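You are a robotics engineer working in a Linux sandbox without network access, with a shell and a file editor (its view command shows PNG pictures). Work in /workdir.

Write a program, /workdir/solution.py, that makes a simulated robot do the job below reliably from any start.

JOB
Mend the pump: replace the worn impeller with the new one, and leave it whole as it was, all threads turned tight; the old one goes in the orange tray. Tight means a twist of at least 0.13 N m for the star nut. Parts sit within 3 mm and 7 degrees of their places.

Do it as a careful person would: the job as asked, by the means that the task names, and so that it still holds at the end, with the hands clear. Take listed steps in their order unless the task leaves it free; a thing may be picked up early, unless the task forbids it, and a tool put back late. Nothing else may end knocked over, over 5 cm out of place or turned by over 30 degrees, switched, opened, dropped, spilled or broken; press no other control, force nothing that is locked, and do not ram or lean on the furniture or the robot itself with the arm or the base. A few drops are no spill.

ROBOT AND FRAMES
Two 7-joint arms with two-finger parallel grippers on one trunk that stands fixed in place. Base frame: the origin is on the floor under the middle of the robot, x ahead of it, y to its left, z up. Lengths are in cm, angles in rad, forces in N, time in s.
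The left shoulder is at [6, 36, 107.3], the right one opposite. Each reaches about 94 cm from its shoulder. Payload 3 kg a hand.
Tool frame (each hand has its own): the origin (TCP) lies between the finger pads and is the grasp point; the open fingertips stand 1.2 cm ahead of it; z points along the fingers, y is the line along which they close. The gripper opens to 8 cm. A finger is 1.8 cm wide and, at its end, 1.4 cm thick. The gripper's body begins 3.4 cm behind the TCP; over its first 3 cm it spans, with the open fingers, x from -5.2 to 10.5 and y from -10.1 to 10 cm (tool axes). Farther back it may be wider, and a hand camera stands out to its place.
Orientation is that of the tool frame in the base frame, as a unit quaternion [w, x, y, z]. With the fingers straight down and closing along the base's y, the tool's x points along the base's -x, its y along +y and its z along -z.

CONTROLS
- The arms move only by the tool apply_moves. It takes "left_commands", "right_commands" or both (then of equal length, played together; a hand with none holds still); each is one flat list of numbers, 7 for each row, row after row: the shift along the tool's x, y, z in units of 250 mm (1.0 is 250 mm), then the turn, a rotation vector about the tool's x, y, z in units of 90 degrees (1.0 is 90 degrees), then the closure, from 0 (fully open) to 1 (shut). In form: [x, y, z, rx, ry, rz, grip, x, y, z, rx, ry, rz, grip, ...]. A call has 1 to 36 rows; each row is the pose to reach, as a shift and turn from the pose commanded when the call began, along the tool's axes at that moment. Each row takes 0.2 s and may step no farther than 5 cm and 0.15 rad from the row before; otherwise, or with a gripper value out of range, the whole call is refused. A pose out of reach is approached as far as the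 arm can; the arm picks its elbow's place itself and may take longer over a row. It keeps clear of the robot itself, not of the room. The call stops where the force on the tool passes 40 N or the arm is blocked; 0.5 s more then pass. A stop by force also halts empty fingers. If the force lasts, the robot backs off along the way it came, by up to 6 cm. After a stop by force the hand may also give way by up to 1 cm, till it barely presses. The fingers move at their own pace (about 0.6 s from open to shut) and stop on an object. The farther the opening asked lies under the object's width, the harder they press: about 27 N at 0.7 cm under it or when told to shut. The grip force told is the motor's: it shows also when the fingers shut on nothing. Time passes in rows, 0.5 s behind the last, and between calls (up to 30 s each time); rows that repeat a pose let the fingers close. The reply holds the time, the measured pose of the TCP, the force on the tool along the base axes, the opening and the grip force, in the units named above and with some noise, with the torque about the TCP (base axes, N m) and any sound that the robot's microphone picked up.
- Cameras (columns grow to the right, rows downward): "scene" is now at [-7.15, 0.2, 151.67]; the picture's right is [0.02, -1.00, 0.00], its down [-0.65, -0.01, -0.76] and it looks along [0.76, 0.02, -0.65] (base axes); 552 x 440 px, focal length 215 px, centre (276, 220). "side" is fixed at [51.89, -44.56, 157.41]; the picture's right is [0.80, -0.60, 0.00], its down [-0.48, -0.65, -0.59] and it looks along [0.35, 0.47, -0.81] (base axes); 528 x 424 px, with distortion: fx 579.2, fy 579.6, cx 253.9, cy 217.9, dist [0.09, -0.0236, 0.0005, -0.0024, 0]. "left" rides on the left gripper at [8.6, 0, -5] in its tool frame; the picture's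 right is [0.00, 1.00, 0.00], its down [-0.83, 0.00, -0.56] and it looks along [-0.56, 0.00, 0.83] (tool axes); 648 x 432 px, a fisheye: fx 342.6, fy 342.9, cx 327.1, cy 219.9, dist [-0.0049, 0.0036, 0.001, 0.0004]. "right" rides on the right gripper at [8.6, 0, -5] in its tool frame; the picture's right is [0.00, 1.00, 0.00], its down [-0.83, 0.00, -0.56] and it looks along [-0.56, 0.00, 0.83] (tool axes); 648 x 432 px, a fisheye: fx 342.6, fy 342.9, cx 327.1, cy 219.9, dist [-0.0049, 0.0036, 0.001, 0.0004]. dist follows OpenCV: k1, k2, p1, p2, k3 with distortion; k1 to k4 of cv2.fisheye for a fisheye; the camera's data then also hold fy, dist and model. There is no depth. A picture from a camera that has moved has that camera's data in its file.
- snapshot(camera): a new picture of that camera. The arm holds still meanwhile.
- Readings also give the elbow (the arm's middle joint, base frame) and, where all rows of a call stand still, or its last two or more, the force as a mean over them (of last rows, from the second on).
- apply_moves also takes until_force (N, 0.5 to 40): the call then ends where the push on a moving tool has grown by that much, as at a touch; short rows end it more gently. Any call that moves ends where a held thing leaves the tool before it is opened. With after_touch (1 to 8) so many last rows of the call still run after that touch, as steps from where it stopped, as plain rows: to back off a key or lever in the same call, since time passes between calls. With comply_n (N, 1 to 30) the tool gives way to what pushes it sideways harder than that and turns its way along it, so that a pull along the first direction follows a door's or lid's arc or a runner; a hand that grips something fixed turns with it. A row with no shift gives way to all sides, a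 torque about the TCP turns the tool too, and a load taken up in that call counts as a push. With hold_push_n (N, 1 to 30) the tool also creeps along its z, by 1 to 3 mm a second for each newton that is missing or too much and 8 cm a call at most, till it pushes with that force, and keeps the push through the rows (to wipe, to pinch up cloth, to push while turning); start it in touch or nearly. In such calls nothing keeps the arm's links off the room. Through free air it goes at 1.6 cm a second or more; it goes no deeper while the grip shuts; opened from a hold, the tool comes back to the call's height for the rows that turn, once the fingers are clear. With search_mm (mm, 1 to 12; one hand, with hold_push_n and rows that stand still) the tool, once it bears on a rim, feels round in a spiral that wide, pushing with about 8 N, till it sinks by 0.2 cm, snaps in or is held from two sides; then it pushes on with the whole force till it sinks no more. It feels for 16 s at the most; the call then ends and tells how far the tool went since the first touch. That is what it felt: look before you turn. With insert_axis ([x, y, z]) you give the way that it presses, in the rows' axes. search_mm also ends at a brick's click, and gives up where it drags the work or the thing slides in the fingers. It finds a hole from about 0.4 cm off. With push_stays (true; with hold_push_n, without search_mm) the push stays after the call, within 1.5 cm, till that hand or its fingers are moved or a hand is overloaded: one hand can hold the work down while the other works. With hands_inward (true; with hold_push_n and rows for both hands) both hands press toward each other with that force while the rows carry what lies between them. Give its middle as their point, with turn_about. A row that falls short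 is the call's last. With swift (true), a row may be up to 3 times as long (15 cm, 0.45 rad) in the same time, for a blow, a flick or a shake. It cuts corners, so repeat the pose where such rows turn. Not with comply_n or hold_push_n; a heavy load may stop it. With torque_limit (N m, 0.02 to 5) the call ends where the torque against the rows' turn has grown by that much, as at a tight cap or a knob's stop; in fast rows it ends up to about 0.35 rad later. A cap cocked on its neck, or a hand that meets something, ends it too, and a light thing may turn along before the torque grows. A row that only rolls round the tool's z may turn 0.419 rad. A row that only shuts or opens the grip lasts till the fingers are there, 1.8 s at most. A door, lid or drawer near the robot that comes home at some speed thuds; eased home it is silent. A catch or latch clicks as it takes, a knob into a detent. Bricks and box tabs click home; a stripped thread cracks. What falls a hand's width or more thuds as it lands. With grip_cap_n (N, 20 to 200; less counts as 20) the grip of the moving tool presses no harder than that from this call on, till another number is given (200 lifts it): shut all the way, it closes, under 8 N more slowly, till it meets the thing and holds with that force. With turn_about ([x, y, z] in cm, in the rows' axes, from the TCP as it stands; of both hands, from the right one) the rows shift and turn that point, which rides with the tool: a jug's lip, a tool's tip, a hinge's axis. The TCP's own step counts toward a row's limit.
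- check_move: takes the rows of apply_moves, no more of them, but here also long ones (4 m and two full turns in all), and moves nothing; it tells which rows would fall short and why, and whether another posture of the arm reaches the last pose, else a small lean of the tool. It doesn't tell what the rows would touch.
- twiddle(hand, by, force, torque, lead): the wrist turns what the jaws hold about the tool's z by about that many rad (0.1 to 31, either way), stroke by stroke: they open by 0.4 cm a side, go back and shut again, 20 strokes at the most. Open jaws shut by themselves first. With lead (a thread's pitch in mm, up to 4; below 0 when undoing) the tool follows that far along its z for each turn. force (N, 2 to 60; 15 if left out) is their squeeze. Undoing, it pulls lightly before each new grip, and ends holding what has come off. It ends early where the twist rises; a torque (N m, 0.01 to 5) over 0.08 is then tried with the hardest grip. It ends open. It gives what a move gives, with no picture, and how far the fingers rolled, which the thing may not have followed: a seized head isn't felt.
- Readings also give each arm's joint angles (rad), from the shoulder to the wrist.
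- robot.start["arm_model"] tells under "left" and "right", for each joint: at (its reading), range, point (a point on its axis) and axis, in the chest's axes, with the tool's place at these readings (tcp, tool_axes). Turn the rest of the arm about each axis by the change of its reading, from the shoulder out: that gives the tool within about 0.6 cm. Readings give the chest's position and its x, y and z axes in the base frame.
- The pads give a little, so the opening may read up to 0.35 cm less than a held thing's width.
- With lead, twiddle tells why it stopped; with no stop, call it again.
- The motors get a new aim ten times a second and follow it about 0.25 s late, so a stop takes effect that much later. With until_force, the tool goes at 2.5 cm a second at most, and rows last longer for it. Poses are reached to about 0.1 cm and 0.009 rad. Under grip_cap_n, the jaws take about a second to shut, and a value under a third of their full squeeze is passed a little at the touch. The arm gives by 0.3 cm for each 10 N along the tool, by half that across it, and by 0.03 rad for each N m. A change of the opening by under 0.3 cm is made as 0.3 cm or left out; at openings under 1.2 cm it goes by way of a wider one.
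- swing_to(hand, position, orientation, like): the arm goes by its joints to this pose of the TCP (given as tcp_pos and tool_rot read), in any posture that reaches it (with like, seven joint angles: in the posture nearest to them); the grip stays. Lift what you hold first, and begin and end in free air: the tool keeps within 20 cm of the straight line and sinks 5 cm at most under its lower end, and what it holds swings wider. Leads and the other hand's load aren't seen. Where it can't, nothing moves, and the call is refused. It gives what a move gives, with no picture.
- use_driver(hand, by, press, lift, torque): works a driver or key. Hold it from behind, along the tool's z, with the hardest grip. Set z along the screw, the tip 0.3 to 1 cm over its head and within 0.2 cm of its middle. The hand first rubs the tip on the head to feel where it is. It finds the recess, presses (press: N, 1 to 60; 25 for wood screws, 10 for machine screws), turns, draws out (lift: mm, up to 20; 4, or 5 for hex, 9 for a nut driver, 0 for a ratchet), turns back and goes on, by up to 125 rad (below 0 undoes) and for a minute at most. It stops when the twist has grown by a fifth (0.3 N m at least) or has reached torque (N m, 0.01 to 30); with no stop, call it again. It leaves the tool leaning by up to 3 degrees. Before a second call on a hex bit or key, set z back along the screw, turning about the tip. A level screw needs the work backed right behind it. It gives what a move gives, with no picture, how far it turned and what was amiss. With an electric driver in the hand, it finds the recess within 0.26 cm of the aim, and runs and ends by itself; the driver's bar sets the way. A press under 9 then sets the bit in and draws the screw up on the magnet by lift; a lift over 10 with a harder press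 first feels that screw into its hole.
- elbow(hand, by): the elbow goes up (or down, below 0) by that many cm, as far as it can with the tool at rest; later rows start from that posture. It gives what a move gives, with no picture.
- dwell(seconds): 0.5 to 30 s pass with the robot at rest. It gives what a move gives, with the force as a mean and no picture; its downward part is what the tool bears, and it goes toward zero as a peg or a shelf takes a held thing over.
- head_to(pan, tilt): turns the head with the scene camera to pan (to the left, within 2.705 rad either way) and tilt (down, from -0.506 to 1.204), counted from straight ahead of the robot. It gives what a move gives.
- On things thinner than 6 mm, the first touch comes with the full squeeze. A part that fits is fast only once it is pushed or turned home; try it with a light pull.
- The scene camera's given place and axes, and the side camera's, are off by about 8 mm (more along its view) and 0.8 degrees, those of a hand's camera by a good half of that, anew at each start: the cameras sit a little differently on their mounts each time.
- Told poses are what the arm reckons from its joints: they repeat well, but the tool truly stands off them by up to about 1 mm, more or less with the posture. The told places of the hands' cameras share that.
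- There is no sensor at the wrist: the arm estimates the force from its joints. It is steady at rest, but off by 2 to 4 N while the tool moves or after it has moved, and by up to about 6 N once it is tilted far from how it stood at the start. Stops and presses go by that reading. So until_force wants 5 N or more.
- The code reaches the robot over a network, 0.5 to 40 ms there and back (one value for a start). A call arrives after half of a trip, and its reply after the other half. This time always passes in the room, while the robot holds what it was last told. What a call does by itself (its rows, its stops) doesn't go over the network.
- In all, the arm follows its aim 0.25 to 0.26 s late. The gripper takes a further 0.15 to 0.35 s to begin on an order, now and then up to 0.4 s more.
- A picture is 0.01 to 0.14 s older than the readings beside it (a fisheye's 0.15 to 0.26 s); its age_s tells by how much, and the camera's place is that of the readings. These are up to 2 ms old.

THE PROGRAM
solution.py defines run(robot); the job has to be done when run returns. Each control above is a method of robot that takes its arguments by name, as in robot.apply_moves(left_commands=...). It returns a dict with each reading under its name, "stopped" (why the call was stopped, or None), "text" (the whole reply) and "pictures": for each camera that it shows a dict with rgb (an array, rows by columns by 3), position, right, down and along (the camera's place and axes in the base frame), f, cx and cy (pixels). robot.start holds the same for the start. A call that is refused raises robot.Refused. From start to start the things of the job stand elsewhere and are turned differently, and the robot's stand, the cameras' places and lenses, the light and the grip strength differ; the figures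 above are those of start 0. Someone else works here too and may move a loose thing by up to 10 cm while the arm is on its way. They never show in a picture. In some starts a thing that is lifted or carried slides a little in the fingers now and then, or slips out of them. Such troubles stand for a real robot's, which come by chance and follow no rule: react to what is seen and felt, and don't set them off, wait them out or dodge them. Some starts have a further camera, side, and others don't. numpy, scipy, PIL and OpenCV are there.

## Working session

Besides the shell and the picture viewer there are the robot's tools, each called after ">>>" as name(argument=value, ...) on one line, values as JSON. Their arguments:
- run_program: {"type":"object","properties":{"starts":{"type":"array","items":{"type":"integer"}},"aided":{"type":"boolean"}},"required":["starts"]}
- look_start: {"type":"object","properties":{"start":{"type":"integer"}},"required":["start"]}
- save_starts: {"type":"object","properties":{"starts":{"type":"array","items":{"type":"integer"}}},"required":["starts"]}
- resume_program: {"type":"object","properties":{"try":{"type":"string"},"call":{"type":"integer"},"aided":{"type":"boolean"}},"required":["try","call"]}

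Start 0 reads:
time_s: 0.0
left_tcp_pos: [48.01, 24.17, 108.46]
left_tool_rot: [0.0, 0.0, 1.0, 0.0]
left_force: [0.0, 0.0, 0.0]
left_torque: [0.0, 0.0, 0.0]
left_finger_gap: 7.99
left_grasp_force: 0.0
left_joint angles: [0.126, -0.351, 0.138, 2.403, 0.054, 1.086, 0.23]
left_elbow: [2.7, 35.29, 139.8]
right_tcp_pos: [52.37, -17.03, 102.4]
right_tool_rot: [0.0, 0.0, 1.0, 0.0]
right_force: [0.0, 0.0, 0.0]
right_torque: [0.0, 0.0, 0.0]
right_finger_gap: 7.99
right_grasp_force: 0.0
right_joint angles: [0.3, -0.082, 0.087, 2.295, 0.009, 0.929, 0.382]
right_elbow: [11.1, -33.72, 139.5]
chest position: [0.03, -0.01, 107.29]
chest axes: [[1.0, -0.0004, 0.0], [0.0004, 1.0, 0.0], [0.0, 0.0, 1.0]]
head pan, tilt: [0.021, 0.709]
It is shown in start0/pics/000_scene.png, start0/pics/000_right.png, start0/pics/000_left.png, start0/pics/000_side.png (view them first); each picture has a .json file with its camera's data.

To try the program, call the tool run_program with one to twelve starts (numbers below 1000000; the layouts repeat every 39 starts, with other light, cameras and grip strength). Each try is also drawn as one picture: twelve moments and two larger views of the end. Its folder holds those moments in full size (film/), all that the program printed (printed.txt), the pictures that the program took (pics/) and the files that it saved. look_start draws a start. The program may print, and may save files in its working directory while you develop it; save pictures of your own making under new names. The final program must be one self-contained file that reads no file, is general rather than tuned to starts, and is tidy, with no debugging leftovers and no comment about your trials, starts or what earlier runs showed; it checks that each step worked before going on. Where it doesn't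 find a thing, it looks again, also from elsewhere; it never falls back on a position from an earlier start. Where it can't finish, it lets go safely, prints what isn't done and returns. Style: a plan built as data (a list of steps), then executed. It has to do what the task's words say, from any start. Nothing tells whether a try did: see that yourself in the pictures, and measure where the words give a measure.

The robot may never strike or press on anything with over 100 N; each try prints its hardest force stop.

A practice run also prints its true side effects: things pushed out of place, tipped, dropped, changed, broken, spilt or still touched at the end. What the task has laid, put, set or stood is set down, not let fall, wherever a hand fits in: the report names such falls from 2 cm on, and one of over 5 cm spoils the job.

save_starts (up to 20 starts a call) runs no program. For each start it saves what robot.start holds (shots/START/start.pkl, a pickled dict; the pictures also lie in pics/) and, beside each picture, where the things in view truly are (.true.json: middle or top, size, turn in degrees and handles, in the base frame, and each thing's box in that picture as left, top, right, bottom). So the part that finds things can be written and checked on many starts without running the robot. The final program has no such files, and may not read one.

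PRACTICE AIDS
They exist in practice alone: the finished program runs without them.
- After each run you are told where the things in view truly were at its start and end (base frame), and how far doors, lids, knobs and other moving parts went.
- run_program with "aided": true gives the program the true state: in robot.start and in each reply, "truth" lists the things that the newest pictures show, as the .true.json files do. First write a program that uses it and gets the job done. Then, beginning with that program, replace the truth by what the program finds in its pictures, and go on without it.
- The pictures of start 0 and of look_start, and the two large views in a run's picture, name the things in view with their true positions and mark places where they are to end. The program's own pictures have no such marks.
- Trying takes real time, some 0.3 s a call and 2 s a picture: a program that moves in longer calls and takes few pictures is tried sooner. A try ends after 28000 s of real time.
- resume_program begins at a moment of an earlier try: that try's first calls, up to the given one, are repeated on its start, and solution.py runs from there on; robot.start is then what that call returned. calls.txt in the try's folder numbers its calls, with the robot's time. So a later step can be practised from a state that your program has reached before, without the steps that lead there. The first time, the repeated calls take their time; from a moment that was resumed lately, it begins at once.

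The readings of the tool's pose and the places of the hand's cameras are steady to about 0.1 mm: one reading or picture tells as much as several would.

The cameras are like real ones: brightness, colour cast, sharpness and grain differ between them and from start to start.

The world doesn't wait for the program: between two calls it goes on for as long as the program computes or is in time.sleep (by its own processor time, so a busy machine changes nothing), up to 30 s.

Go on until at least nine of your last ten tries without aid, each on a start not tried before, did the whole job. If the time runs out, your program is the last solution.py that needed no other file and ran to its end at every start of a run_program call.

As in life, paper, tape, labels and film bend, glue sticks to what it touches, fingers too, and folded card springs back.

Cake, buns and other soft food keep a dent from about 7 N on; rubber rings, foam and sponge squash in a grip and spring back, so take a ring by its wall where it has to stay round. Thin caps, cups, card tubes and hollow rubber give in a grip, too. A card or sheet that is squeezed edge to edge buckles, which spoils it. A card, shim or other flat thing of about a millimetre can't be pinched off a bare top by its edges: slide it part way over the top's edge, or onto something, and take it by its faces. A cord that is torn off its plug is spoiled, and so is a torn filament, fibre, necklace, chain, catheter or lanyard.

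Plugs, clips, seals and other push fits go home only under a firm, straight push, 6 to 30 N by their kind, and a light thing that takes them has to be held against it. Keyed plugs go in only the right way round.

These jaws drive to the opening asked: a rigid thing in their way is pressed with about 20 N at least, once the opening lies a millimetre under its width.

```bash
cd /workdir; ls -laR . | head -50; nproc; free -g; python3 -c "import cv2, numpy, scipy; print(cv2.__version__, numpy.__version__, scipy.__version__)"; python3 --version
```

```text
.:
total 16
drwxr-xr-x  4 agent agent 4096 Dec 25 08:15 .
drwxr-xr-x 22 root  root  4096 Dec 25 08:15 ..
drwxr-xr-x  2 agent agent 4096 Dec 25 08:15 pics
drwxr-xr-x  3 agent agent 4096 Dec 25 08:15 start0

./pics:
total 8
drwxr-xr-x 2 agent agent 4096 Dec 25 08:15 .
drwxr-xr-x 4 agent agent 4096 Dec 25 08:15 ..

./start0:
total 12
drwxr-xr-x 3 agent agent 4096 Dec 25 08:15 .
drwxr-xr-x 4 agent agent 4096 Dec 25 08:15 ..
drwxr-xr-x 2 agent agent 4096 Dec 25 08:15 pics

./start0/pics:
total 1308
drwxr-xr-x 2 agent agent   4096 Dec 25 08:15 .
drwxr-xr-x 3 agent agent   4096 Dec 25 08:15 ..
-rw-r--r-- 1 agent agent    269 Jan  1  1970 000_left.json
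-rw-r--r-- 1 agent agent 341127 Jan  1  1970 000_left.png
-rw-r--r-- 1 agent agent    270 Jan  1  1970 000_right.json
-rw-r--r-- 1 agent agent 303373 Jan  1  1970 000_right.png
-rw-r--r-- 1 agent agent    194 Jan  1  1970 000_scene.json
-rw-r--r-- 1 agent agent 355628 Jan  1  1970 000_scene.png
-rw-r--r-- 1 agent agent    274 Jan  1  1970 000_side.json
-rw-r--r-- 1 agent agent 306467 Jan  1  1970 000_side.png
2
               total        used        free      shared  buff/cache   available
Mem:               3           0           3           0           0           3
Swap:              0           0           0
4.12.0 2.3.5 1.16.1
Python 3.13.15
```

View /workdir/start0/pics/000_scene.png

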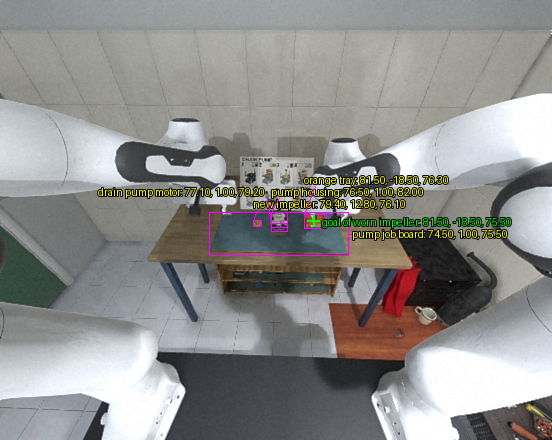

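View /workdir/start0/pics/000_right.png

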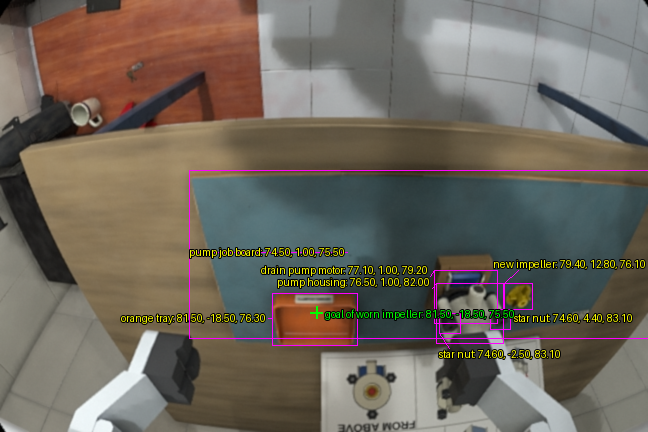

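View /workdir/start0/pics/000_left.png

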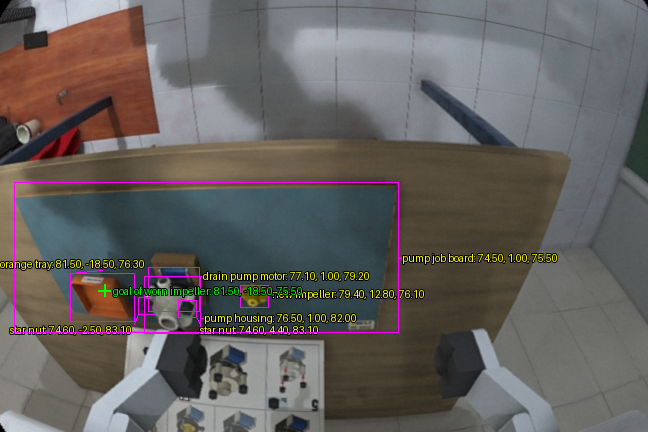

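View /workdir/start0/pics/000_side.png

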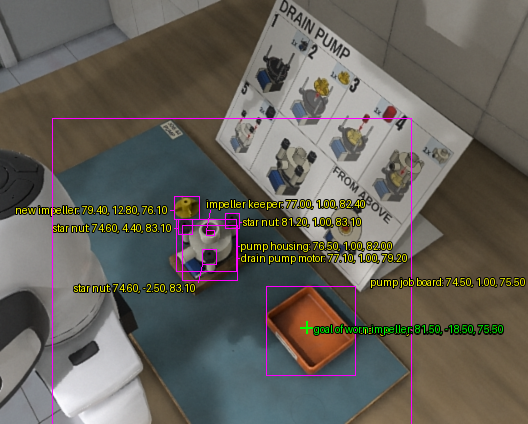

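>>> save_starts(starts=[0,1,2,3,4,5,6,7,8,9,10,11,12,13,14,15,16,17,18,19])

```text
shots/0: start.pkl, pics/000_scene.true.json, pics/000_right.true.json, pics/000_left.true.json, pics/000_side.true.json
shots/1: start.pkl, pics/000_scene.true.json, pics/000_right.true.json, pics/000_left.true.json, pics/000_side.true.json
shots/2: start.pkl, pics/000_scene.true.json, pics/000_right.true.json, pics/000_left.true.json, pics/000_side.true.json
shots/3: start.pkl, pics/000_scene.true.json, pics/000_right.true.json, pics/000_left.true.json, pics/000_side.true.json
shots/4: start.pkl, pics/000_scene.true.json, pics/000_right.true.json, pics/000_left.true.json, pics/000_side.true.json
shots/5: start.pkl, pics/000_scene.true.json, pics/000_right.true.json, pics/000_left.true.json, pics/000_side.true.json
shots/6: start.pkl, pics/000_scene.true.json, pics/000_right.true.json, pics/000_left.true.json, pics/000_side.true.json
shots/7: start.pkl, pics/000_scene.true.json, pics/000_right.true.json, pics/000_left.true.json, pics/000_side.true.json
shots/8: start.pkl, pics/000_scene.true.json, pics/000_right.true.json, pics/000_left.true.json, pics/000_side.true.json
shots/9: start.pkl, pics/000_scene.true.json, pics/000_right.true.json, pics/000_left.true.json, pics/000_side.true.json
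shots/10: start.pkl, pics/000_scene.true.json, pics/000_right.true.json, pics/000_left.true.json, pics/000_side.true.json
shots/11: start.pkl, pics/000_scene.true.json, pics/000_right.true.json, pics/000_left.true.json, pics/000_side.true.json
shots/12: start.pkl, pics/000_scene.true.json, pics/000_right.true.json, pics/000_left.true.json, pics/000_side.true.json
shots/13: start.pkl, pics/000_scene.true.json, pics/000_right.true.json, pics/000_left.true.json, pics/000_side.true.json
shots/14: start.pkl, pics/000_scene.true.json, pics/000_right.true.json, pics/000_left.true.json, pics/000_side.true.json
shots/15: start.pkl, pics/000_scene.true.json, pics/000_right.true.json, pics/000_left.true.json, pics/000_side.true.json
shots/16: start.pkl, pics/000_scene.true.json, pics/000_right.true.json, pics/000_left.true.json, pics/000_side.true.json
shots/17: start.pkl, pics/000_scene.true.json, pics/000_right.true.json, pics/000_left.true.json, pics/000_side.true.json
shots/18: start.pkl, pics/000_scene.true.json, pics/000_right.true.json, pics/000_left.true.json, pics/000_side.true.json
shots/19: start.pkl, pics/000_scene.true.json, pics/000_right.true.json, pics/000_left.true.json, pics/000_side.true.json
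```

```bash
cd /workdir; cat start0/pics/*.json; ls -R shots | head -40
```

```text
{"position": [39.42, 24.14, 113.54], "right": [0.001, 1.0, -0.0003], "down": [0.8273, -0.0006, 0.5617], "along": [0.5617, -0.0008, -0.8273], "f": 342.6, "cx": 327.1, "cy": 219.9, "fy": 342.9, "dist": [-0.0049, 0.0036, 0.001, 0.0004], "model": "fisheye", "age_s": 0.224}{"position": [43.72, -17.1, 107.38], "right": [-0.0003, 1.0, -0.0005], "down": [0.8272, 0.0005, 0.5618], "along": [0.5618, -0.0002, -0.8272], "f": 342.6, "cx": 327.1, "cy": 219.9, "fy": 342.9, "dist": [-0.0049, 0.0036, 0.001, 0.0004], "model": "fisheye", "age_s": 0.229}{"position": [-7.15, 0.2, 151.67], "right": [0.0204, -0.9998, 0.0], "down": [-0.6504, -0.0133, -0.7595], "along": [0.7594, 0.0155, -0.6505], "f": 215.2, "cx": 276.0, "cy": 220.0, "age_s": 0.097}{"position": [51.89, -44.56, 157.41], "right": [0.8005, -0.5994, 0.0], "down": [-0.4848, -0.6475, -0.5879], "along": [0.3524, 0.4706, -0.8089], "f": 579.2, "cx": 253.9, "cy": 217.9, "fy": 579.6, "dist": [0.09, -0.0236, 0.0005, -0.0024, 0], "model": "radial", "age_s": 0.096}shots:
0
1
10
11
12
13
14
15
16
17
18
19
2
3
4
5
6
7
8
9

shots/0:
pics
start.pkl

shots/0/pics:
000_left.json
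000_left.png
000_left.true.json
000_right.json
000_right.png
000_right.true.json
000_scene.json
000_scene.png
000_scene.true.json
000_side.json
000_side.png
000_side.true.json
```

```bash
cd /workdir; for c in scene side left right; do echo == $c; cat shots/0/pics/000_$c.true.json; echo; done; python3 -c "
import pickle
s=pickle.load(open('shots/0/start.pkl','rb'))
for k,v in s.items():
    if k=='pictures':
        for c,p in v.items(): print(c,{a:(b if a!='rgb' else b.shape) for a,b in p.items()})
    else: print(k,repr(v))
"
```

```text
== scene
{"time_s": 0.0, "things": [{"name": "new impeller", "centre": [79.4, 12.8, 76.1], "size": [4.4, 4.4, 2.0], "yaw": -102.0, "tilt": 0, "foot_top_z": [75.1, 77.1], "box": [253, 220, 261, 226]}, {"name": "pump housing", "centre": [76.5, 1.0, 82.0], "size": [8.2, 10.6, 4.7], "yaw": -90.0, "tilt": 0, "foot_top_z": [79.7, 84.4], "box": [271, 212, 287, 227]}, {"name": "impeller keeper", "centre": [77.0, 1.0, 82.4], "size": [1.4, 1.4, 1.4], "yaw": -90.0, "tilt": 0, "foot_top_z": [81.7, 83.1]}, {"name": "star nut", "centre": [81.2, 1.0, 83.1], "size": [2.1, 2.0, 1.4], "yaw": -90.0, "tilt": 0, "foot_top_z": [82.4, 83.8]}, {"name": "star nut", "centre": [74.6, 4.4, 83.1], "size": [2.1, 2.0, 1.4], "yaw": -90.0, "tilt": 0, "foot_top_z": [82.4, 83.8]}, {"name": "star nut", "centre": [74.6, -2.5, 83.1], "size": [2.1, 2.0, 1.4], "yaw": -90.0, "tilt": 0, "foot_top_z": [82.4, 83.8]}, {"name": "pump scrap", "top": [81.5, -18.5, 75.5], "size": [10.4, 8.4], "yaw": -90.0}, {"name": "drain pump motor", "centre": [77.1, 1.0, 79.2], "size": [8.4, 9.8, 8.2], "yaw": -90.0, "tilt": 0, "foot_top_z": [75.1, 83.3], "box": [271, 223, 287, 231]}, {"name": "orange tray", "centre": [81.5, -18.5, 76.3], "size": [11.0, 9.0, 2.5], "yaw": -90.0, "tilt": 0, "foot_top_z":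 [75.1, 77.6], "box": [304, 214, 326, 228]}, {"name": "pump job board", "centre": [74.5, 1.0, 75.5], "size": [66.0, 30.0, 3.1], "yaw": -90.0, "tilt": 0, "foot_top_z": [74.0, 77.1], "box": [209, 212, 348, 255]}]}
== side
{"time_s": 0.0, "things": [{"name": "new impeller", "centre": [79.4, 12.8, 76.1], "size": [4.4, 4.4, 2.0], "yaw": -102.0, "tilt": 0, "foot_top_z": [75.1, 77.1], "box": [174, 196, 199, 219]}, {"name": "pump housing", "centre": [76.5, 1.0, 82.0], "size": [8.2, 10.6, 4.7], "yaw": -90.0, "tilt": 0, "foot_top_z": [79.7, 84.4], "box": [176, 219, 236, 271]}, {"name": "impeller keeper", "centre": [77.0, 1.0, 82.4], "size": [1.4, 1.4, 1.4], "yaw": -90.0, "tilt": 0, "foot_top_z": [81.7, 83.1], "box": [206, 230, 214, 235]}, {"name": "star nut", "centre": [81.2, 1.0, 83.1], "size": [2.1, 2.0, 1.4], "yaw": -90.0, "tilt": 0, "foot_top_z": [82.4, 83.8], "box": [225, 213, 239, 228]}, {"name": "star nut", "centre": [74.6, 4.4, 83.1], "size": [2.1, 2.0, 1.4], "yaw": -90.0, "tilt": 0, "foot_top_z": [82.4, 83.8], "box": [178, 219, 192, 234]}, {"name": "star nut", "centre": [74.6, -2.5, 83.1], "size": [2.1, 2.0, 1.4], "yaw": -90.0, "tilt": 0, "foot_top_z": [82.4, 83.8], "box": [202, 249, 216, 264]}, {"name": "pump scrap", "top": [81.5, -18.5, 75.5], "size": [10.4, 8.4], "yaw": -90.0}, {"name": "drain pump motor", "centre": [77.1, 1.0, 79.2], "size": [8.4, 9.8, 8.2], "yaw": -90.0, "tilt": 0, "foot_top_z": [75.1, 83.3], "box": [182, 225, 237, 280]}, {"name": "orange tray", "centre": [81.5, -18.5, 76.3], "size": [11.0, 9.0, 2.5], "yaw": -90.0, "tilt": 0, "foot_top_z": [75.1, 77.6], "box": [266, 286, 355, 375]}, {"name": "pump job board", "centre": [74.5, 1.0, 75.5], "size": [66.0, 30.0, 3.1], "yaw": -90.0, "tilt": 0, "foot_top_z": [74.0, 77.1], "box": [52, 118, 411, 443]}]}
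== left
{"time_s": 0.0, "things": [{"name": "new impeller", "centre": [79.4, 12.8, 76.1], "size": [4.4, 4.4, 2.0], "yaw": -102.0, "tilt": 0, "foot_top_z": [75.1, 77.1], "box": [240, 285, 268, 307]}, {"name": "pump housing", "centre": [76.5, 1.0, 82.0], "size": [8.2, 10.6, 4.7], "yaw": -90.0, "tilt": 0, "foot_top_z": [79.7, 84.4], "box": [144, 276, 200, 333]}, {"name": "impeller keeper", "centre": [77.0, 1.0, 82.4], "size": [1.4, 1.4, 1.4], "yaw": -90.0, "tilt": 0, "foot_top_z": [81.7, 83.1]}, {"name": "star nut", "centre": [81.2, 1.0, 83.1], "size": [2.1, 2.0, 1.4], "yaw": -90.0, "tilt": 0, "foot_top_z": [82.4, 83.8]}, {"name": "star nut", "centre": [74.6, 4.4, 83.1], "size": [2.1, 2.0, 1.4], "yaw": -90.0, "tilt": 0, "foot_top_z": [82.4, 83.8], "box": [178, 300, 196, 317]}, {"name": "star nut", "centre": [74.6, -2.5, 83.1], "size": [2.1, 2.0, 1.4], "yaw": -90.0, "tilt": 0, "foot_top_z": [82.4, 83.8], "box": [138, 297, 155, 314]}, {"name": "pump scrap", "top": [81.5, -18.5, 75.5], "size": [10.4, 8.4], "yaw": -90.0}, {"name": "drain pump motor", "centre": [77.1, 1.0, 79.2], "size": [8.4, 9.8, 8.2], "yaw": -90.0, "tilt": 0, "foot_top_z": [75.1, 83.3], "box": [148, 267, 199, 311]}, {"name": "orange tray", "centre": [81.5, -18.5, 76.3], "size": [11.0, 9.0, 2.5], "yaw": -90.0, "tilt": 0, "foot_top_z": [75.1, 77.6], "box": [70, 273, 134, 321]}, {"name": "pump job board", "centre": [74.5, 1.0, 75.5], "size": [66.0, 30.0, 3.1], "yaw": -90.0, "tilt": 0, "foot_top_z": [74.0, 77.1], "box": [14, 182, 398, 332]}]}
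== right
{"time_s": 0.0, "things": [{"name": "new impeller", "centre": [79.4, 12.8, 76.1], "size": [4.4, 4.4, 2.0], "yaw": -102.0, "tilt": 0, "foot_top_z": [75.1, 77.1], "box": [504, 283, 532, 309]}, {"name": "pump housing", "centre": [76.5, 1.0, 82.0], "size": [8.2, 10.6, 4.7], "yaw": -90.0, "tilt": 0, "foot_top_z": [79.7, 84.4], "box": [436, 283, 503, 343]}, {"name": "impeller keeper", "centre": [77.0, 1.0, 82.4], "size": [1.4, 1.4, 1.4], "yaw": -90.0, "tilt": 0, "foot_top_z": [81.7, 83.1]}, {"name": "star nut", "centre": [81.2, 1.0, 83.1], "size": [2.1, 2.0, 1.4], "yaw": -90.0, "tilt": 0, "foot_top_z": [82.4, 83.8]}, {"name": "star nut", "centre": [74.6, 4.4, 83.1], "size": [2.1, 2.0, 1.4], "yaw": -90.0, "tilt": 0, "foot_top_z": [82.4, 83.8], "box": [490, 309, 510, 329]}, {"name": "star nut", "centre": [74.6, -2.5, 83.1], "size": [2.1, 2.0, 1.4], "yaw": -90.0, "tilt": 0, "foot_top_z": [82.4, 83.8], "box": [439, 313, 460, 333]}, {"name": "pump scrap", "top": [81.5, -18.5, 75.5], "size": [10.4, 8.4], "yaw": -90.0}, {"name": "drain pump motor", "centre": [77.1, 1.0, 79.2], "size": [8.4, 9.8, 8.2], "yaw": -90.0, "tilt": 0, "foot_top_z": [75.1, 83.3], "box": [434, 270, 497, 323]}, {"name": "orange tray", "centre": [81.5, -18.5, 76.3], "size": [11.0, 9.0, 2.5], "yaw": -90.0, "tilt": 0, "foot_top_z": [75.1, 77.6], "box": [272, 293, 357, 345]}, {"name": "pump job board", "centre": [74.5, 1.0, 75.5], "size": [66.0, 30.0, 3.1], "yaw": -90.0, "tilt": 0, "foot_top_z": [74.0, 77.1], "box": [189, 170, 655, 338]}]}
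stopped None
text 'time_s: 0.0\nleft_tcp_pos: [48.01, 24.17, 108.46]\nleft_tool_rot: [0.0, 0.0, 1.0, 0.0]\nleft_force: [0.0, 0.0, 0.0]\nleft_torque: [0.0, 0.0, 0.0]\nleft_finger_gap: 7.99\nleft_grasp_force: 0.0\nleft_joint angles: [0.126, -0.351, 0.138, 2.403, 0.054, 1.086, 0.23]\nleft_elbow: [2.7, 35.29, 139.8]\nright_tcp_pos: [52.37, -17.03, 102.4]\nright_tool_rot: [0.0, 0.0, 1.0, 0.0]\nright_force: [0.0, 0.0, 0.0]\nright_torque: [0.0, 0.0, 0.0]\nright_finger_gap: 7.99\nright_grasp_force: 0.0\nright_joint angles: [0.3, -0.082, 0.087, 2.295, 0.009, 0.929, 0.382]\nright_elbow: [11.1, -33.72, 139.5]\nchest position: [0.03, -0.01, 107.29]\nchest axes: [[1.0, -0.0004, 0.0], [0.0004, 1.0, 0.0], [0.0, 0.0, 1.0]]\nhead pan, tilt: [0.021, 0.709]'
time_s 0.0
left_tcp_pos [48.01, 24.17, 108.46]
left_tool_rot [0.0, 0.0, 1.0, 0.0]
left_force [0.0, 0.0, 0.0]
left_torque [0.0, 0.0, 0.0]
left_finger_gap 7.99
left_grasp_force 0.0
left_joint angles [0.126, -0.351, 0.138, 2.403, 0.054, 1.086, 0.23]
left_elbow [2.7, 35.29, 139.8]
right_tcp_pos [52.37, -17.03, 102.4]
right_tool_rot [0.0, 0.0, 1.0, 0.0]
right_force [0.0, 0.0, 0.0]
right_torque [0.0, 0.0, 0.0]
right_finger_gap 7.99
right_grasp_force 0.0
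right_joint angles [0.3, -0.082, 0.087, 2.295, 0.009, 0.929, 0.382]
right_elbow [11.1, -33.72, 139.5]
chest position [0.03, -0.01, 107.29]
chest axes [[1.0, -0.0004, 0.0], [0.0004, 1.0, 0.0], [0.0, 0.0, 1.0]]
head pan, tilt [0.021, 0.709]
scene {'position': array([ -7.15,   0.2 , 151.67]), 'right': array([ 0.0204, -0.9998,  0.    ]), 'down': array([-0.6504, -0.0133, -0.7595]), 'along': array([ 0.7594,  0.0155, -0.6505]), 'f': 215.2, 'cx': 276.0, 'cy': 220.0, 'age_s': 0.097, 'rgb': (440, 552, 3)}
right {'position': array([ 43.72, -17.1 , 107.38]), 'right': array([-3.e-04,  1.e+00, -5.e-04]), 'down': array([8.272e-01, 5.000e-04, 5.618e-01]), 'along': array([ 5.618e-01, -2.000e-04, -8.272e-01]), 'f': 342.6, 'cx': 327.1, 'cy': 219.9, 'fy': 342.9, 'dist': array([-0.0049,  0.0036,  0.001 ,  0.0004]), 'model': 'fisheye', 'age_s': 0.229, 'rgb': (432, 648, 3)}
left {'position': array([ 39.42,  24.14, 113.54]), 'right': array([ 1.e-03,  1.e+00, -3.e-04]), 'down': array([ 8.273e-01, -6.000e-04,  5.617e-01]), 'along': array([ 5.617e-01, -8.000e-04, -8.273e-01]), 'f': 342.6, 'cx': 327.1, 'cy': 219.9, 'fy': 342.9, 'dist': array([-0.0049,  0.0036,  0.001 ,  0.0004]), 'model': 'fisheye', 'age_s': 0.224, 'rgb': (432, 648, 3)}
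side {'position': array([ 51.89, -44.56, 157.41]), 'right': array([ 0.8005, -0.5994,  0.    ]), 'down': array([-0.4848, -0.6475, -0.5879]), 'along': array([ 0.3524,  0.4706, -0.8089]), 'f': 579.2, 'cx': 253.9, 'cy': 217.9, 'fy': 579.6, 'dist': array([ 0.09  , -0.0236,  0.0005, -0.0024,  0.    ]), 'model': 'radial', 'age_s': 0.096, 'rgb': (424, 528, 3)}
arm_model {'left': {'at': [0.12584, -0.35029, 0.13771, 2.40349, 0.05341, 1.08577, 0.23021], 'range': [[-2.86234, 2.86234], [-1.72788, 1.72788], [-2.86234, 2.86234], [0.10472, 3.03687], [-2.86234, 2.86234], [-0.57596, 3.12414], [-3.64774, 2.07694]], 'point': [[6.0, 36.0, 0.0], [6.0, 36.0, 0.0], [-4.76, 37.36, 29.68], [2.71, 35.27, 32.49], [39.43, 26.21, 21.87], [39.43, 26.21, 21.87], [48.0, 24.2, 11.17]], 'axis': [[0.0, 0.0, -1.0], [0.1255, 0.9921, 0.0], [0.3404, -0.0431, -0.9393], [0.2522, 0.9665, 0.0471], [-0.8613, 0.202, 0.4662], [0.2283, 0.9736, -0.0001], [0.0, 0.0001, 1.0]], 'slides': [False, False, False, False, False, False, False], 'tcp': [48.0, 24.2, 1.17], 'tool_axes': [[-1.0, 0.0002, 0.0], [0.0002, 1.0, -0.0001], [0.0, -0.0001, -1.0]]}, 'right': {'at': [0.30037, -0.0829, 0.08762, 2.29511, 0.00855, 0.92869, 0.38153], 'range': [[-2.86234, 2.86234], [-1.72788, 1.72788], [-2.86234, 2.86234], [0.10472, 3.03687], [-2.86234, 2.86234], [-0.57596, 3.12414], [-3.64774, 2.07694]], 'point': [[6.0, -36.0, 0.0], [6.0, -36.0, 0.0], [3.5, -36.77, 31.49], [11.11, -33.66, 32.17], [44.21, -20.27, 15.79], [44.21, -20.27, 15.79], [52.37, -16.99, 5.1]], 'axis': [[0.0, 0.0, 1.0], [-0.2959, 0.9552, 0.0], [-0.0791, -0.0245, 0.9966], [-0.3781, 0.9258, -0.0072], [0.7432, 0.2988, -0.5986], [-0.3733, 0.9277, -0.0004], [0.0004, -0.0003, -1.0]], 'slides': [False, False, False, False, False, False, False], 'tcp': [52.38, -16.99, -4.9], 'tool_axes':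 [[-1.0, -0.001, -0.0004], [-0.001, 1.0, -0.0003], [0.0004, -0.0003, -1.0]]}}
```

>>> save_starts(starts=[20,21,22,23,24,25,26,27,28,29,30,31,32,33,34,35,36,37,38])

```text
shots/20: start.pkl, pics/000_scene.true.json, pics/000_right.true.json, pics/000_left.true.json, pics/000_side.true.json
shots/21: start.pkl, pics/000_scene.true.json, pics/000_right.true.json, pics/000_left.true.json, pics/000_side.true.json
shots/22: start.pkl, pics/000_scene.true.json, pics/000_right.true.json, pics/000_left.true.json, pics/000_side.true.json
shots/23: start.pkl, pics/000_scene.true.json, pics/000_right.true.json, pics/000_left.true.json, pics/000_side.true.json
shots/24: start.pkl, pics/000_scene.true.json, pics/000_right.true.json, pics/000_left.true.json, pics/000_side.true.json
shots/25: start.pkl, pics/000_scene.true.json, pics/000_right.true.json, pics/000_left.true.json, pics/000_side.true.json
shots/26: start.pkl, pics/000_scene.true.json, pics/000_right.true.json, pics/000_left.true.json, pics/000_side.true.json
shots/27: start.pkl, pics/000_scene.true.json, pics/000_right.true.json, pics/000_left.true.json, pics/000_side.true.json
shots/28: start.pkl, pics/000_scene.true.json, pics/000_right.true.json, pics/000_left.true.json, pics/000_side.true.json
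shots/29: start.pkl, pics/000_scene.true.json, pics/000_right.true.json, pics/000_left.true.json, pics/000_side.true.json
shots/30: start.pkl, pics/000_scene.true.json, pics/000_right.true.json, pics/000_left.true.json, pics/000_side.true.json
shots/31: start.pkl, pics/000_scene.true.json, pics/000_right.true.json, pics/000_left.true.json, pics/000_side.true.json
shots/32: start.pkl, pics/000_scene.true.json, pics/000_right.true.json, pics/000_left.true.json, pics/000_side.true.json
shots/33: start.pkl, pics/000_scene.true.json, pics/000_right.true.json, pics/000_left.true.json, pics/000_side.true.json
shots/34: start.pkl, pics/000_scene.true.json, pics/000_right.true.json, pics/000_left.true.json, pics/000_side.true.json
shots/35: start.pkl, pics/000_scene.true.json, pics/000_right.true.json, pics/000_left.true.json, pics/000_side.true.json
shots/36: start.pkl, pics/000_scene.true.json, pics/000_right.true.json, pics/000_left.true.json, pics/000_side.true.json
shots/37: start.pkl, pics/000_scene.true.json, pics/000_right.true.json, pics/000_left.true.json, pics/000_side.true.json
shots/38: start.pkl, pics/000_scene.true.json, pics/000_right.true.json, pics/000_left.true.json, pics/000_side.true.json
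```

```bash
cd /workdir; mkdir -p dev; cat > dev/summ.py <<'E'
import json,pickle,glob,os
for s in range(39):
    st=pickle.load(open(f'shots/{s}/start.pkl','rb'))
    T={}
    for f in glob.glob(f'shots/{s}/pics/*.true.json'):
        for t in json.load(open(f))['things']:
            k=t['name']
            if k=='star nut': k+=str(t['centre'])
            T[k]=t
    def d(k):
        t=T.get(k)
        return f"{t.get('centre',t.get('top'))} y{t['yaw']:.0f}" if t else '-'
    print(s,'motor',d('drain pump motor'),'new',d('new impeller'),'tray',d('orange tray'),'board',d('pump job board'),'nuts',sum(k.startswith('star') for k in T), [k for k in T if not k.startswith('star') and k not in ('drain pump motor','new impeller','orange tray','pump job board','pump housing','impeller keeper','pump scrap')], 'side' in st['pictures'])
print()
for s in range(39):
    st=pickle.load(open(f'shots/{s}/start.pkl','rb'))
    print(s,st['left_tcp_pos'],st['right_tcp_pos'],st['chest position'],st['head pan, tilt'],[ (c,p['rgb'].shape[:2],round(p['f']),p.get('model')) for c,p in st['pictures'].items()])
E
python3 dev/summ.py
```

```text
0 motor [77.1, 1.0, 79.2] y-90 new [79.4, 12.8, 76.1] y-102 tray [81.5, -18.5, 76.3] y-90 board [74.5, 1.0, 75.5] y-90 nuts 3 [] True
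1 motor [77.1, 16.0, 79.2] y-90 new [67.6, -1.9, 76.1] y120 tray - board - nuts 3 [] True
2 motor [77.1, 11.0, 79.2] y-90 new [67.3, -1.2, 76.1] y-179 tray [81.7, -4.3, 76.3] y-55 board [74.5, 11.0, 75.5] y-90 nuts 3 [] True
3 motor - new [68.7, 10.6, 76.1] y-138 tray - board - nuts 3 [] True
4 motor [77.1, 11.0, 79.2] y-90 new [68.0, -3.1, 76.1] y-144 tray [82.8, -3.3, 76.3] y45 board [74.5, 11.0, 75.5] y-90 nuts 3 [] True
5 motor - new [68.6, 12.3, 76.1] y-88 tray - board - nuts 3 [] True
6 motor [77.1, 11.0, 79.2] y-90 new [68.1, -1.9, 76.1] y69 tray [82.0, -2.1, 76.3] y-103 board [74.5, 11.0, 75.5] y-90 nuts 3 [] True
7 motor [77.1, 11.0, 79.2] y-90 new [71.2, 2.3, 76.1] y99 tray [81.5, -8.5, 76.3] y-90 board [74.5, 11.0, 75.5] y-90 nuts 3 [] True
8 motor - new [69.6, -9.4, 76.1] y117 tray [81.5, -8.5, 76.3] y-90 board - nuts 3 [] True
9 motor [77.1, 16.0, 79.2] y-90 new [70.0, -4.3, 76.1] y160 tray [83.1, 3.6, 76.3] y-19 board [74.5, 16.0, 75.5] y-90 nuts 3 [] True
10 motor - new [63.1, 4.9, 76.1] y41 tray - board - nuts 3 [] True
11 motor [77.1, 6.0, 79.2] y-90 new [73.4, 17.1, 76.1] y110 tray [81.5, -13.5, 76.3] y-90 board [74.5, 6.0, 75.5] y-90 nuts 3 [] True
12 motor [82.1, 11.0, 79.2] y-90 new [71.5, -1.2, 76.1] y100 tray - board [79.5, 11.0, 75.5] y-90 nuts 3 [] True
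13 motor [77.1, 11.0, 79.2] y-90 new [63.1, -4.2, 76.1] y-36 tray [80.8, -1.5, 76.3] y-65 board [74.5, 11.0, 75.5] y-90 nuts 3 [] True
14 motor [77.1, 6.0, 79.2] y-90 new [63.4, 1.3, 76.1] y70 tray [81.5, -13.5, 76.3] y-90 board - nuts 3 [] True
15 motor [77.1, 16.0, 79.2] y-90 new [66.6, 5.1, 76.1] y-13 tray [80.6, 1.1, 76.3] y97 board [74.5, 16.0, 75.5] y-90 nuts 3 [] True
16 motor [77.1, 11.0, 79.2] y-90 new [76.4, 3.0, 76.1] y87 tray - board [74.5, 11.0, 75.5] y-90 nuts 3 [] True
17 motor [82.1, 11.0, 79.2] y-90 new [69.7, -8.3, 76.1] y-131 tray [87.7, 0.6, 76.3] y-3 board [79.5, 11.0, 75.5] y-90 nuts 3 [] True
18 motor [77.1, 1.0, 79.2] y-90 new [71.6, -18.8, 76.1] y-134 tray [83.0, -14.0, 76.3] y132 board [74.5, 1.0, 75.5] y-90 nuts 3 [] True
19 motor [77.1, 11.0, 79.2] y-90 new [67.5, -8.1, 76.1] y-4 tray - board [74.5, 11.0, 75.5] y-90 nuts 3 [] True
20 motor [77.1, 11.0, 79.2] y-90 new [69.6, -8.5, 76.1] y-20 tray [82.1, -4.8, 76.3] y-112 board [74.5, 11.0, 75.5] y-90 nuts 3 [] True
21 motor [77.1, 1.0, 79.2] y-90 new [63.5, -7.9, 76.1] y-101 tray [80.6, -12.6, 76.3] y39 board [74.5, 1.0, 75.5] y-90 nuts 3 [] True
22 motor [77.1, 6.0, 79.2] y-90 new [71.9, -9.1, 76.1] y-112 tray [83.4, -6.5, 76.3] y75 board [74.5, 6.0, 75.5] y-90 nuts 3 [] True
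23 motor - new [78.5, 2.9, 76.1] y91 tray - board - nuts 3 [] True
24 motor [77.1, 11.0, 79.2] y-90 new [62.9, 7.5, 76.1] y-116 tray [81.5, -8.5, 76.3] y-90 board [74.5, 11.0, 75.5] y-90 nuts 3 [] True
25 motor [82.1, 11.0, 79.2] y-90 new [69.8, -6.1, 76.1] y142 tray [86.5, -8.5, 76.3] y-90 board [79.5, 11.0, 75.5] y-90 nuts 3 [] True
26 motor [77.1, 1.0, 79.2] y-90 new [68.2, -18.1, 76.1] y103 tray - board - nuts 3 [] True
27 motor [82.1, 16.0, 79.2] y-90 new [68.9, -2.0, 76.1] y130 tray [86.3, 3.1, 76.3] y-101 board [79.5, 16.0, 75.5] y-90 nuts 3 [] True
28 motor [77.1, 1.0, 79.2] y-90 new [71.9, 13.1, 76.1] y-99 tray [80.8, -15.3, 76.3] y-108 board [74.5, 1.0, 75.5] y-90 nuts 3 [] True
29 motor [77.1, 11.0, 79.2] y-90 new [65.2, -5.3, 76.1] y-117 tray [81.5, -8.5, 76.3] y-90 board [74.5, 11.0, 75.5] y-90 nuts 3 [] True
30 motor [77.1, 1.0, 79.2] y-90 new [76.7, 10.5, 76.1] y-58 tray [81.5, -18.5, 76.3] y-90 board [74.5, 1.0, 75.5] y-90 nuts 3 [] True
31 motor [77.1, 16.0, 79.2] y-90 new [68.6, -2.2, 76.1] y15 tray [84.2, 4.3, 76.3] y83 board [74.5, 16.0, 75.5] y-90 nuts 3 [] True
32 motor [77.1, 11.0, 79.2] y-90 new [71.0, 2.6, 76.1] y25 tray - board [74.5, 11.0, 75.5] y-90 nuts 3 [] True
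33 motor [82.1, 16.0, 79.2] y-90 new [69.3, 8.8, 76.1] y119 tray - board [79.5, 16.0, 75.5] y-90 nuts 3 [] True
34 motor [77.1, 11.0, 79.2] y-90 new [72.1, -7.1, 76.1] y-18 tray [81.5, -8.5, 76.3] y-90 board [74.5, 11.0, 75.5] y-90 nuts 3 [] True
35 motor [77.1, 1.0, 79.2] y-90 new [68.2, -11.0, 76.1] y39 tray - board [74.5, 1.0, 75.5] y-90 nuts 3 [] True
36 motor [77.1, 6.0, 79.2] y-90 new [68.5, 17.2, 76.1] y-24 tray [81.5, -13.5, 76.3] y-90 board - nuts 3 [] True
37 motor [77.1, 6.0, 79.2] y-90 new [68.6, -7.8, 76.1] y-25 tray - board - nuts 3 [] True
38 motor [77.1, 21.0, 79.2] y-90 new [74.6, 11.4, 76.1] y148 tray [81.5, 1.5, 76.3] y-90 board [74.5, 21.0, 75.5] y-90 nuts 3 [] True

0 [48.01, 24.17, 108.46] [52.37, -17.03, 102.4] [0.03, -0.01, 107.29] [0.021, 0.709] [('scene', (440, 552), 215, None), ('right', (432, 648), 343, 'fisheye'), ('left', (432, 648), 343, 'fisheye'), ('side', (424, 528), 579, 'radial')]
1 [50.2, 30.07, 110.5] [55.79, -16.73, 106.18] [0.0, 0.0, 107.3] [0.019, 0.735] [('scene', (440, 552), 228, None), ('right', (432, 648), 343, 'fisheye'), ('left', (432, 648), 343, 'fisheye'), ('side', (424, 528), 579, 'radial')]
2 [57.65, 35.76, 104.47] [61.65, -15.04, 107.39] [0.0, -0.02, 107.3] [0.115, 0.557] [('scene', (440, 552), 263, None), ('right', (432, 648), 343, 'fisheye'), ('left', (432, 648), 343, 'fisheye'), ('side', (424, 528), 501, 'radial')]
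3 [49.52, 30.14, 106.93] [50.51, -9.95, 106.36] [-0.01, 0.0, 107.3] [0.031, 0.73] [('scene', (440, 552), 278, None), ('right', (432, 648), 343, 'fisheye'), ('left', (432, 648), 343, 'fisheye'), ('side', (424, 528), 579, 'radial')]
4 [56.14, 37.08, 101.38] [56.24, -14.32, 105.96] [-0.01, 0.0, 107.29] [0.051, 0.742] [('scene', (440, 552), 235, None), ('right', (432, 648), 343, 'fisheye'), ('left', (432, 648), 343, 'fisheye'), ('side', (424, 528), 462, 'radial')]
5 [43.1, 28.85, 110.62] [40.96, -3.64, 107.68] [-0.01, 0.01, 107.3] [0.169, 0.71] [('scene', (440, 552), 223, None), ('right', (432, 648), 343, 'fisheye'), ('left', (432, 648), 343, 'fisheye'), ('side', (424, 528), 473, 'radial')]
6 [48.66, 32.7, 109.19] [65.03, -20.34, 102.23] [-0.01, 0.01, 107.3] [0.056, 0.735] [('scene', (440, 552), 219, None), ('right', (432, 648), 343, 'fisheye'), ('left', (432, 648), 343, 'fisheye'), ('side', (424, 528), 579, 'radial')]
7 [47.2, 28.53, 104.01] [62.27, -26.32, 105.5] [0.01, -0.01, 107.31] [0.271, 0.576] [('scene', (440, 552), 218, None), ('right', (432, 648), 343, 'fisheye'), ('left', (432, 648), 343, 'fisheye'), ('side', (424, 528), 579, 'radial')]
8 [47.45, 23.77, 110.38] [52.66, -19.87, 103.9] [-0.01, -0.03, 107.3] [-0.056, 0.728] [('scene', (440, 552), 261, None), ('right', (432, 648), 343, 'fisheye'), ('left', (432, 648), 343, 'fisheye'), ('side', (424, 528), 579, 'radial')]
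9 [61.25, 29.22, 102.27] [52.13, -15.44, 103.29] [0.0, 0.0, 107.28] [0.136, 0.63] [('scene', (440, 552), 249, None), ('right', (432, 648), 343, 'fisheye'), ('left', (432, 648), 343, 'fisheye'), ('side', (424, 528), 579, 'radial')]
10 [43.31, 28.59, 108.81] [51.74, -18.14, 110.34] [0.02, -0.01, 107.32] [0.01, 0.747] [('scene', (440, 552), 261, None), ('right', (432, 648), 343, 'fisheye'), ('left', (432, 648), 343, 'fisheye'), ('side', (424, 528), 579, 'radial')]
11 [51.7, 31.27, 103.86] [50.02, -15.74, 107.45] [0.01, 0.01, 107.31] [-0.012, 0.721] [('scene', (440, 552), 240, None), ('right', (432, 648), 343, 'fisheye'), ('left', (432, 648), 343, 'fisheye'), ('side', (424, 528), 579, 'radial')]
12 [52.94, 30.33, 103.17] [52.19, -15.12, 105.89] [0.01, 0.0, 107.3] [0.038, 0.71] [('scene', (440, 552), 281, None), ('right', (432, 648), 343, 'fisheye'), ('left', (432, 648), 343, 'fisheye'), ('side', (424, 528), 522, 'radial')]
13 [51.88, 29.49, 101.92] [55.33, -18.05, 105.51] [0.0, -0.01, 107.28] [0.061, 0.744] [('scene', (440, 552), 212, None), ('right', (432, 648), 343, 'fisheye'), ('left', (432, 648), 343, 'fisheye'), ('side', (424, 528), 489, 'radial')]
14 [54.95, 28.53, 109.18] [54.98, -16.16, 109.03] [0.02, -0.0, 107.28] [-0.099, 0.749] [('scene', (440, 552), 243, None), ('right', (432, 648), 343, 'fisheye'), ('left', (432, 648), 343, 'fisheye'), ('side', (424, 528), 503, 'radial')]
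15 [49.71, 33.43, 110.23] [62.44, -12.86, 103.23] [0.01, 0.01, 107.31] [0.072, 0.726] [('scene', (440, 552), 287, None), ('right', (432, 648), 343, 'fisheye'), ('left', (432, 648), 343, 'fisheye'), ('side', (424, 528), 477, 'radial')]
16 [62.52, 28.22, 109.12] [50.91, -13.31, 110.33] [0.01, 0.02, 107.29] [-0.056, 0.714] [('scene', (440, 552), 246, None), ('right', (432, 648), 343, 'fisheye'), ('left', (432, 648), 343, 'fisheye'), ('side', (424, 528), 579, 'radial')]
17 [51.61, 23.11, 101.09] [59.45, -19.84, 101.47] [-0.0, 0.01, 107.29] [0.117, 0.742] [('scene', (440, 552), 214, None), ('right', (432, 648), 343, 'fisheye'), ('left', (432, 648), 343, 'fisheye'), ('side', (424, 528), 567, 'radial')]
18 [57.02, 16.75, 104.67] [56.97, -26.51, 102.39] [-0.01, 0.0, 107.3] [0.106, 0.574] [('scene', (440, 552), 276, None), ('right', (432, 648), 343, 'fisheye'), ('left', (432, 648), 343, 'fisheye'), ('side', (424, 528), 568, 'radial')]
19 [53.45, 23.93, 101.67] [49.04, -18.95, 102.8] [-0.0, -0.02, 107.31] [-0.017, 0.728] [('scene', (440, 552), 236, None), ('right', (432, 648), 343, 'fisheye'), ('left', (432, 648), 343, 'fisheye'), ('side', (424, 528), 579, 'radial')]
20 [56.43, 26.81, 102.72] [57.73, -22.54, 103.92] [-0.0, 0.01, 107.3] [0.037, 0.796] [('scene', (440, 552), 279, None), ('right', (432, 648), 343, 'fisheye'), ('left', (432, 648), 343, 'fisheye'), ('side', (424, 528), 579, 'radial')]
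21 [60.35, 30.48, 103.02] [52.22, -18.55, 103.83] [0.01, 0.02, 107.29] [-0.105, 0.744] [('scene', (440, 552), 250, None), ('right', (432, 648), 343, 'fisheye'), ('left', (432, 648), 343, 'fisheye'), ('side', (424, 528), 526, 'radial')]
22 [50.17, 27.15, 103.34] [56.46, -28.93, 103.35] [0.0, 0.01, 107.31] [0.194, 0.632] [('scene', (440, 552), 254, None), ('right', (432, 648), 343, 'fisheye'), ('left', (432, 648), 343, 'fisheye'), ('side', (424, 528), 566, 'radial')]
23 [46.06, 30.81, 108.82] [59.86, -16.36, 109.2] [-0.01, 0.02, 107.31] [0.134, 0.775] [('scene', (440, 552), 268, None), ('right', (432, 648), 343, 'fisheye'), ('left', (432, 648), 343, 'fisheye'), ('side', (424, 528), 579, 'radial')]
24 [54.14, 27.23, 101.86] [56.05, -13.19, 108.18] [-0.0, -0.02, 107.32] [-0.051, 0.752] [('scene', (440, 552), 240, None), ('right', (432, 648), 343, 'fisheye'), ('left', (432, 648), 343, 'fisheye'), ('side', (424, 528), 494, 'radial')]
25 [59.28, 25.36, 103.08] [57.78, -23.19, 103.16] [0.02, -0.01, 107.33] [0.023, 0.52] [('scene', (440, 552), 265, None), ('right', (432, 648), 343, 'fisheye'), ('left', (432, 648), 343, 'fisheye'), ('side', (424, 528), 579, 'radial')]
26 [49.66, 15.32, 109.54] [60.04, -35.92, 110.87] [0.02, 0.0, 107.31] [-0.164, 0.745] [('scene', (440, 552), 214, None), ('right', (432, 648), 343, 'fisheye'), ('left', (432, 648), 343, 'fisheye'), ('side', (424, 528), 579, 'radial')]
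27 [46.98, 23.72, 104.3] [65.0, -22.2, 103.97] [0.0, -0.02, 107.3] [0.215, 0.63] [('scene', (440, 552), 211, None), ('right', (432, 648), 343, 'fisheye'), ('left', (432, 648), 343, 'fisheye'), ('side', (424, 528), 579, 'radial')]
28 [59.31, 24.82, 102.8] [64.27, -23.99, 106.28] [-0.0, 0.0, 107.31] [0.07, 0.735] [('scene', (440, 552), 213, None), ('right', (432, 648), 343, 'fisheye'), ('left', (432, 648), 343, 'fisheye'), ('side', (424, 528), 474, 'radial')]
29 [62.31, 31.51, 101.39] [61.35, -24.45, 101.79] [-0.01, 0.01, 107.3] [0.07, 0.754] [('scene', (440, 552), 211, None), ('right', (432, 648), 343, 'fisheye'), ('left', (432, 648), 343, 'fisheye'), ('side', (424, 528), 579, 'radial')]
30 [62.95, 24.41, 110.12] [51.35, -25.82, 107.45] [0.01, 0.0, 107.3] [0.002, 0.719] [('scene', (440, 552), 250, None), ('right', (432, 648), 343, 'fisheye'), ('left', (432, 648), 343, 'fisheye'), ('side', (424, 528), 579, 'radial')]
31 [56.84, 33.6, 103.98] [59.64, -12.21, 103.14] [0.01, -0.0, 107.3] [0.028, 0.731] [('scene', (440, 552), 225, None), ('right', (432, 648), 343, 'fisheye'), ('left', (432, 648), 343, 'fisheye'), ('side', (424, 528), 446, 'radial')]
32 [52.6, 25.61, 106.36] [56.36, -18.47, 108.8] [0.01, 0.01, 107.31] [-0.037, 0.74] [('scene', (440, 552), 230, None), ('right', (432, 648), 343, 'fisheye'), ('left', (432, 648), 343, 'fisheye'), ('side', (424, 528), 579, 'radial')]
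33 [52.75, 39.22, 100.92] [53.55, -15.85, 106.34] [-0.01, -0.0, 107.31] [0.024, 0.625] [('scene', (440, 552), 234, None), ('right', (432, 648), 343, 'fisheye'), ('left', (432, 648), 343, 'fisheye'), ('side', (424, 528), 579, 'radial')]
34 [57.67, 30.65, 102.11] [63.95, -23.51, 106.03] [-0.0, -0.0, 107.3] [0.075, 0.784] [('scene', (440, 552), 280, None), ('right', (432, 648), 343, 'fisheye'), ('left', (432, 648), 343, 'fisheye'), ('side', (424, 528), 579, 'radial')]
35 [53.32, 20.32, 101.86] [47.24, -27.65, 103.6] [-0.0, 0.0, 107.29] [-0.14, 0.749] [('scene', (440, 552), 227, None), ('right', (432, 648), 343, 'fisheye'), ('left', (432, 648), 343, 'fisheye'), ('side', (424, 528), 579, 'radial')]
36 [49.16, 28.74, 105.21] [53.49, -13.87, 110.27] [-0.02, 0.01, 107.3] [0.017, 0.735] [('scene', (440, 552), 206, None), ('right', (432, 648), 343, 'fisheye'), ('left', (432, 648), 343, 'fisheye'), ('side', (424, 528), 579, 'radial')]
37 [48.61, 18.82, 110.36] [46.86, -22.38, 105.41] [-0.0, 0.01, 107.31] [0.037, 0.733] [('scene', (440, 552), 276, None), ('right', (432, 648), 343, 'fisheye'), ('left', (432, 648), 343, 'fisheye'), ('side', (424, 528), 579, 'radial')]
38 [52.74, 30.69, 104.09] [58.41, -13.42, 109.41] [-0.02, -0.01, 107.3] [0.176, 0.717] [('scene', (440, 552), 249, None), ('right', (432, 648), 343, 'fisheye'), ('left', (432, 648), 343, 'fisheye'), ('side', (424, 528), 579, 'radial')]
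```

```bash
cd /workdir; python3 -c "
from PIL import Image
im=Image.open('shots/0/pics/000_side.png'); im.resize((im.width*3,im.height*3),Image.LANCZOS).save('dev/v.png')"
```

```text
(no output)
```

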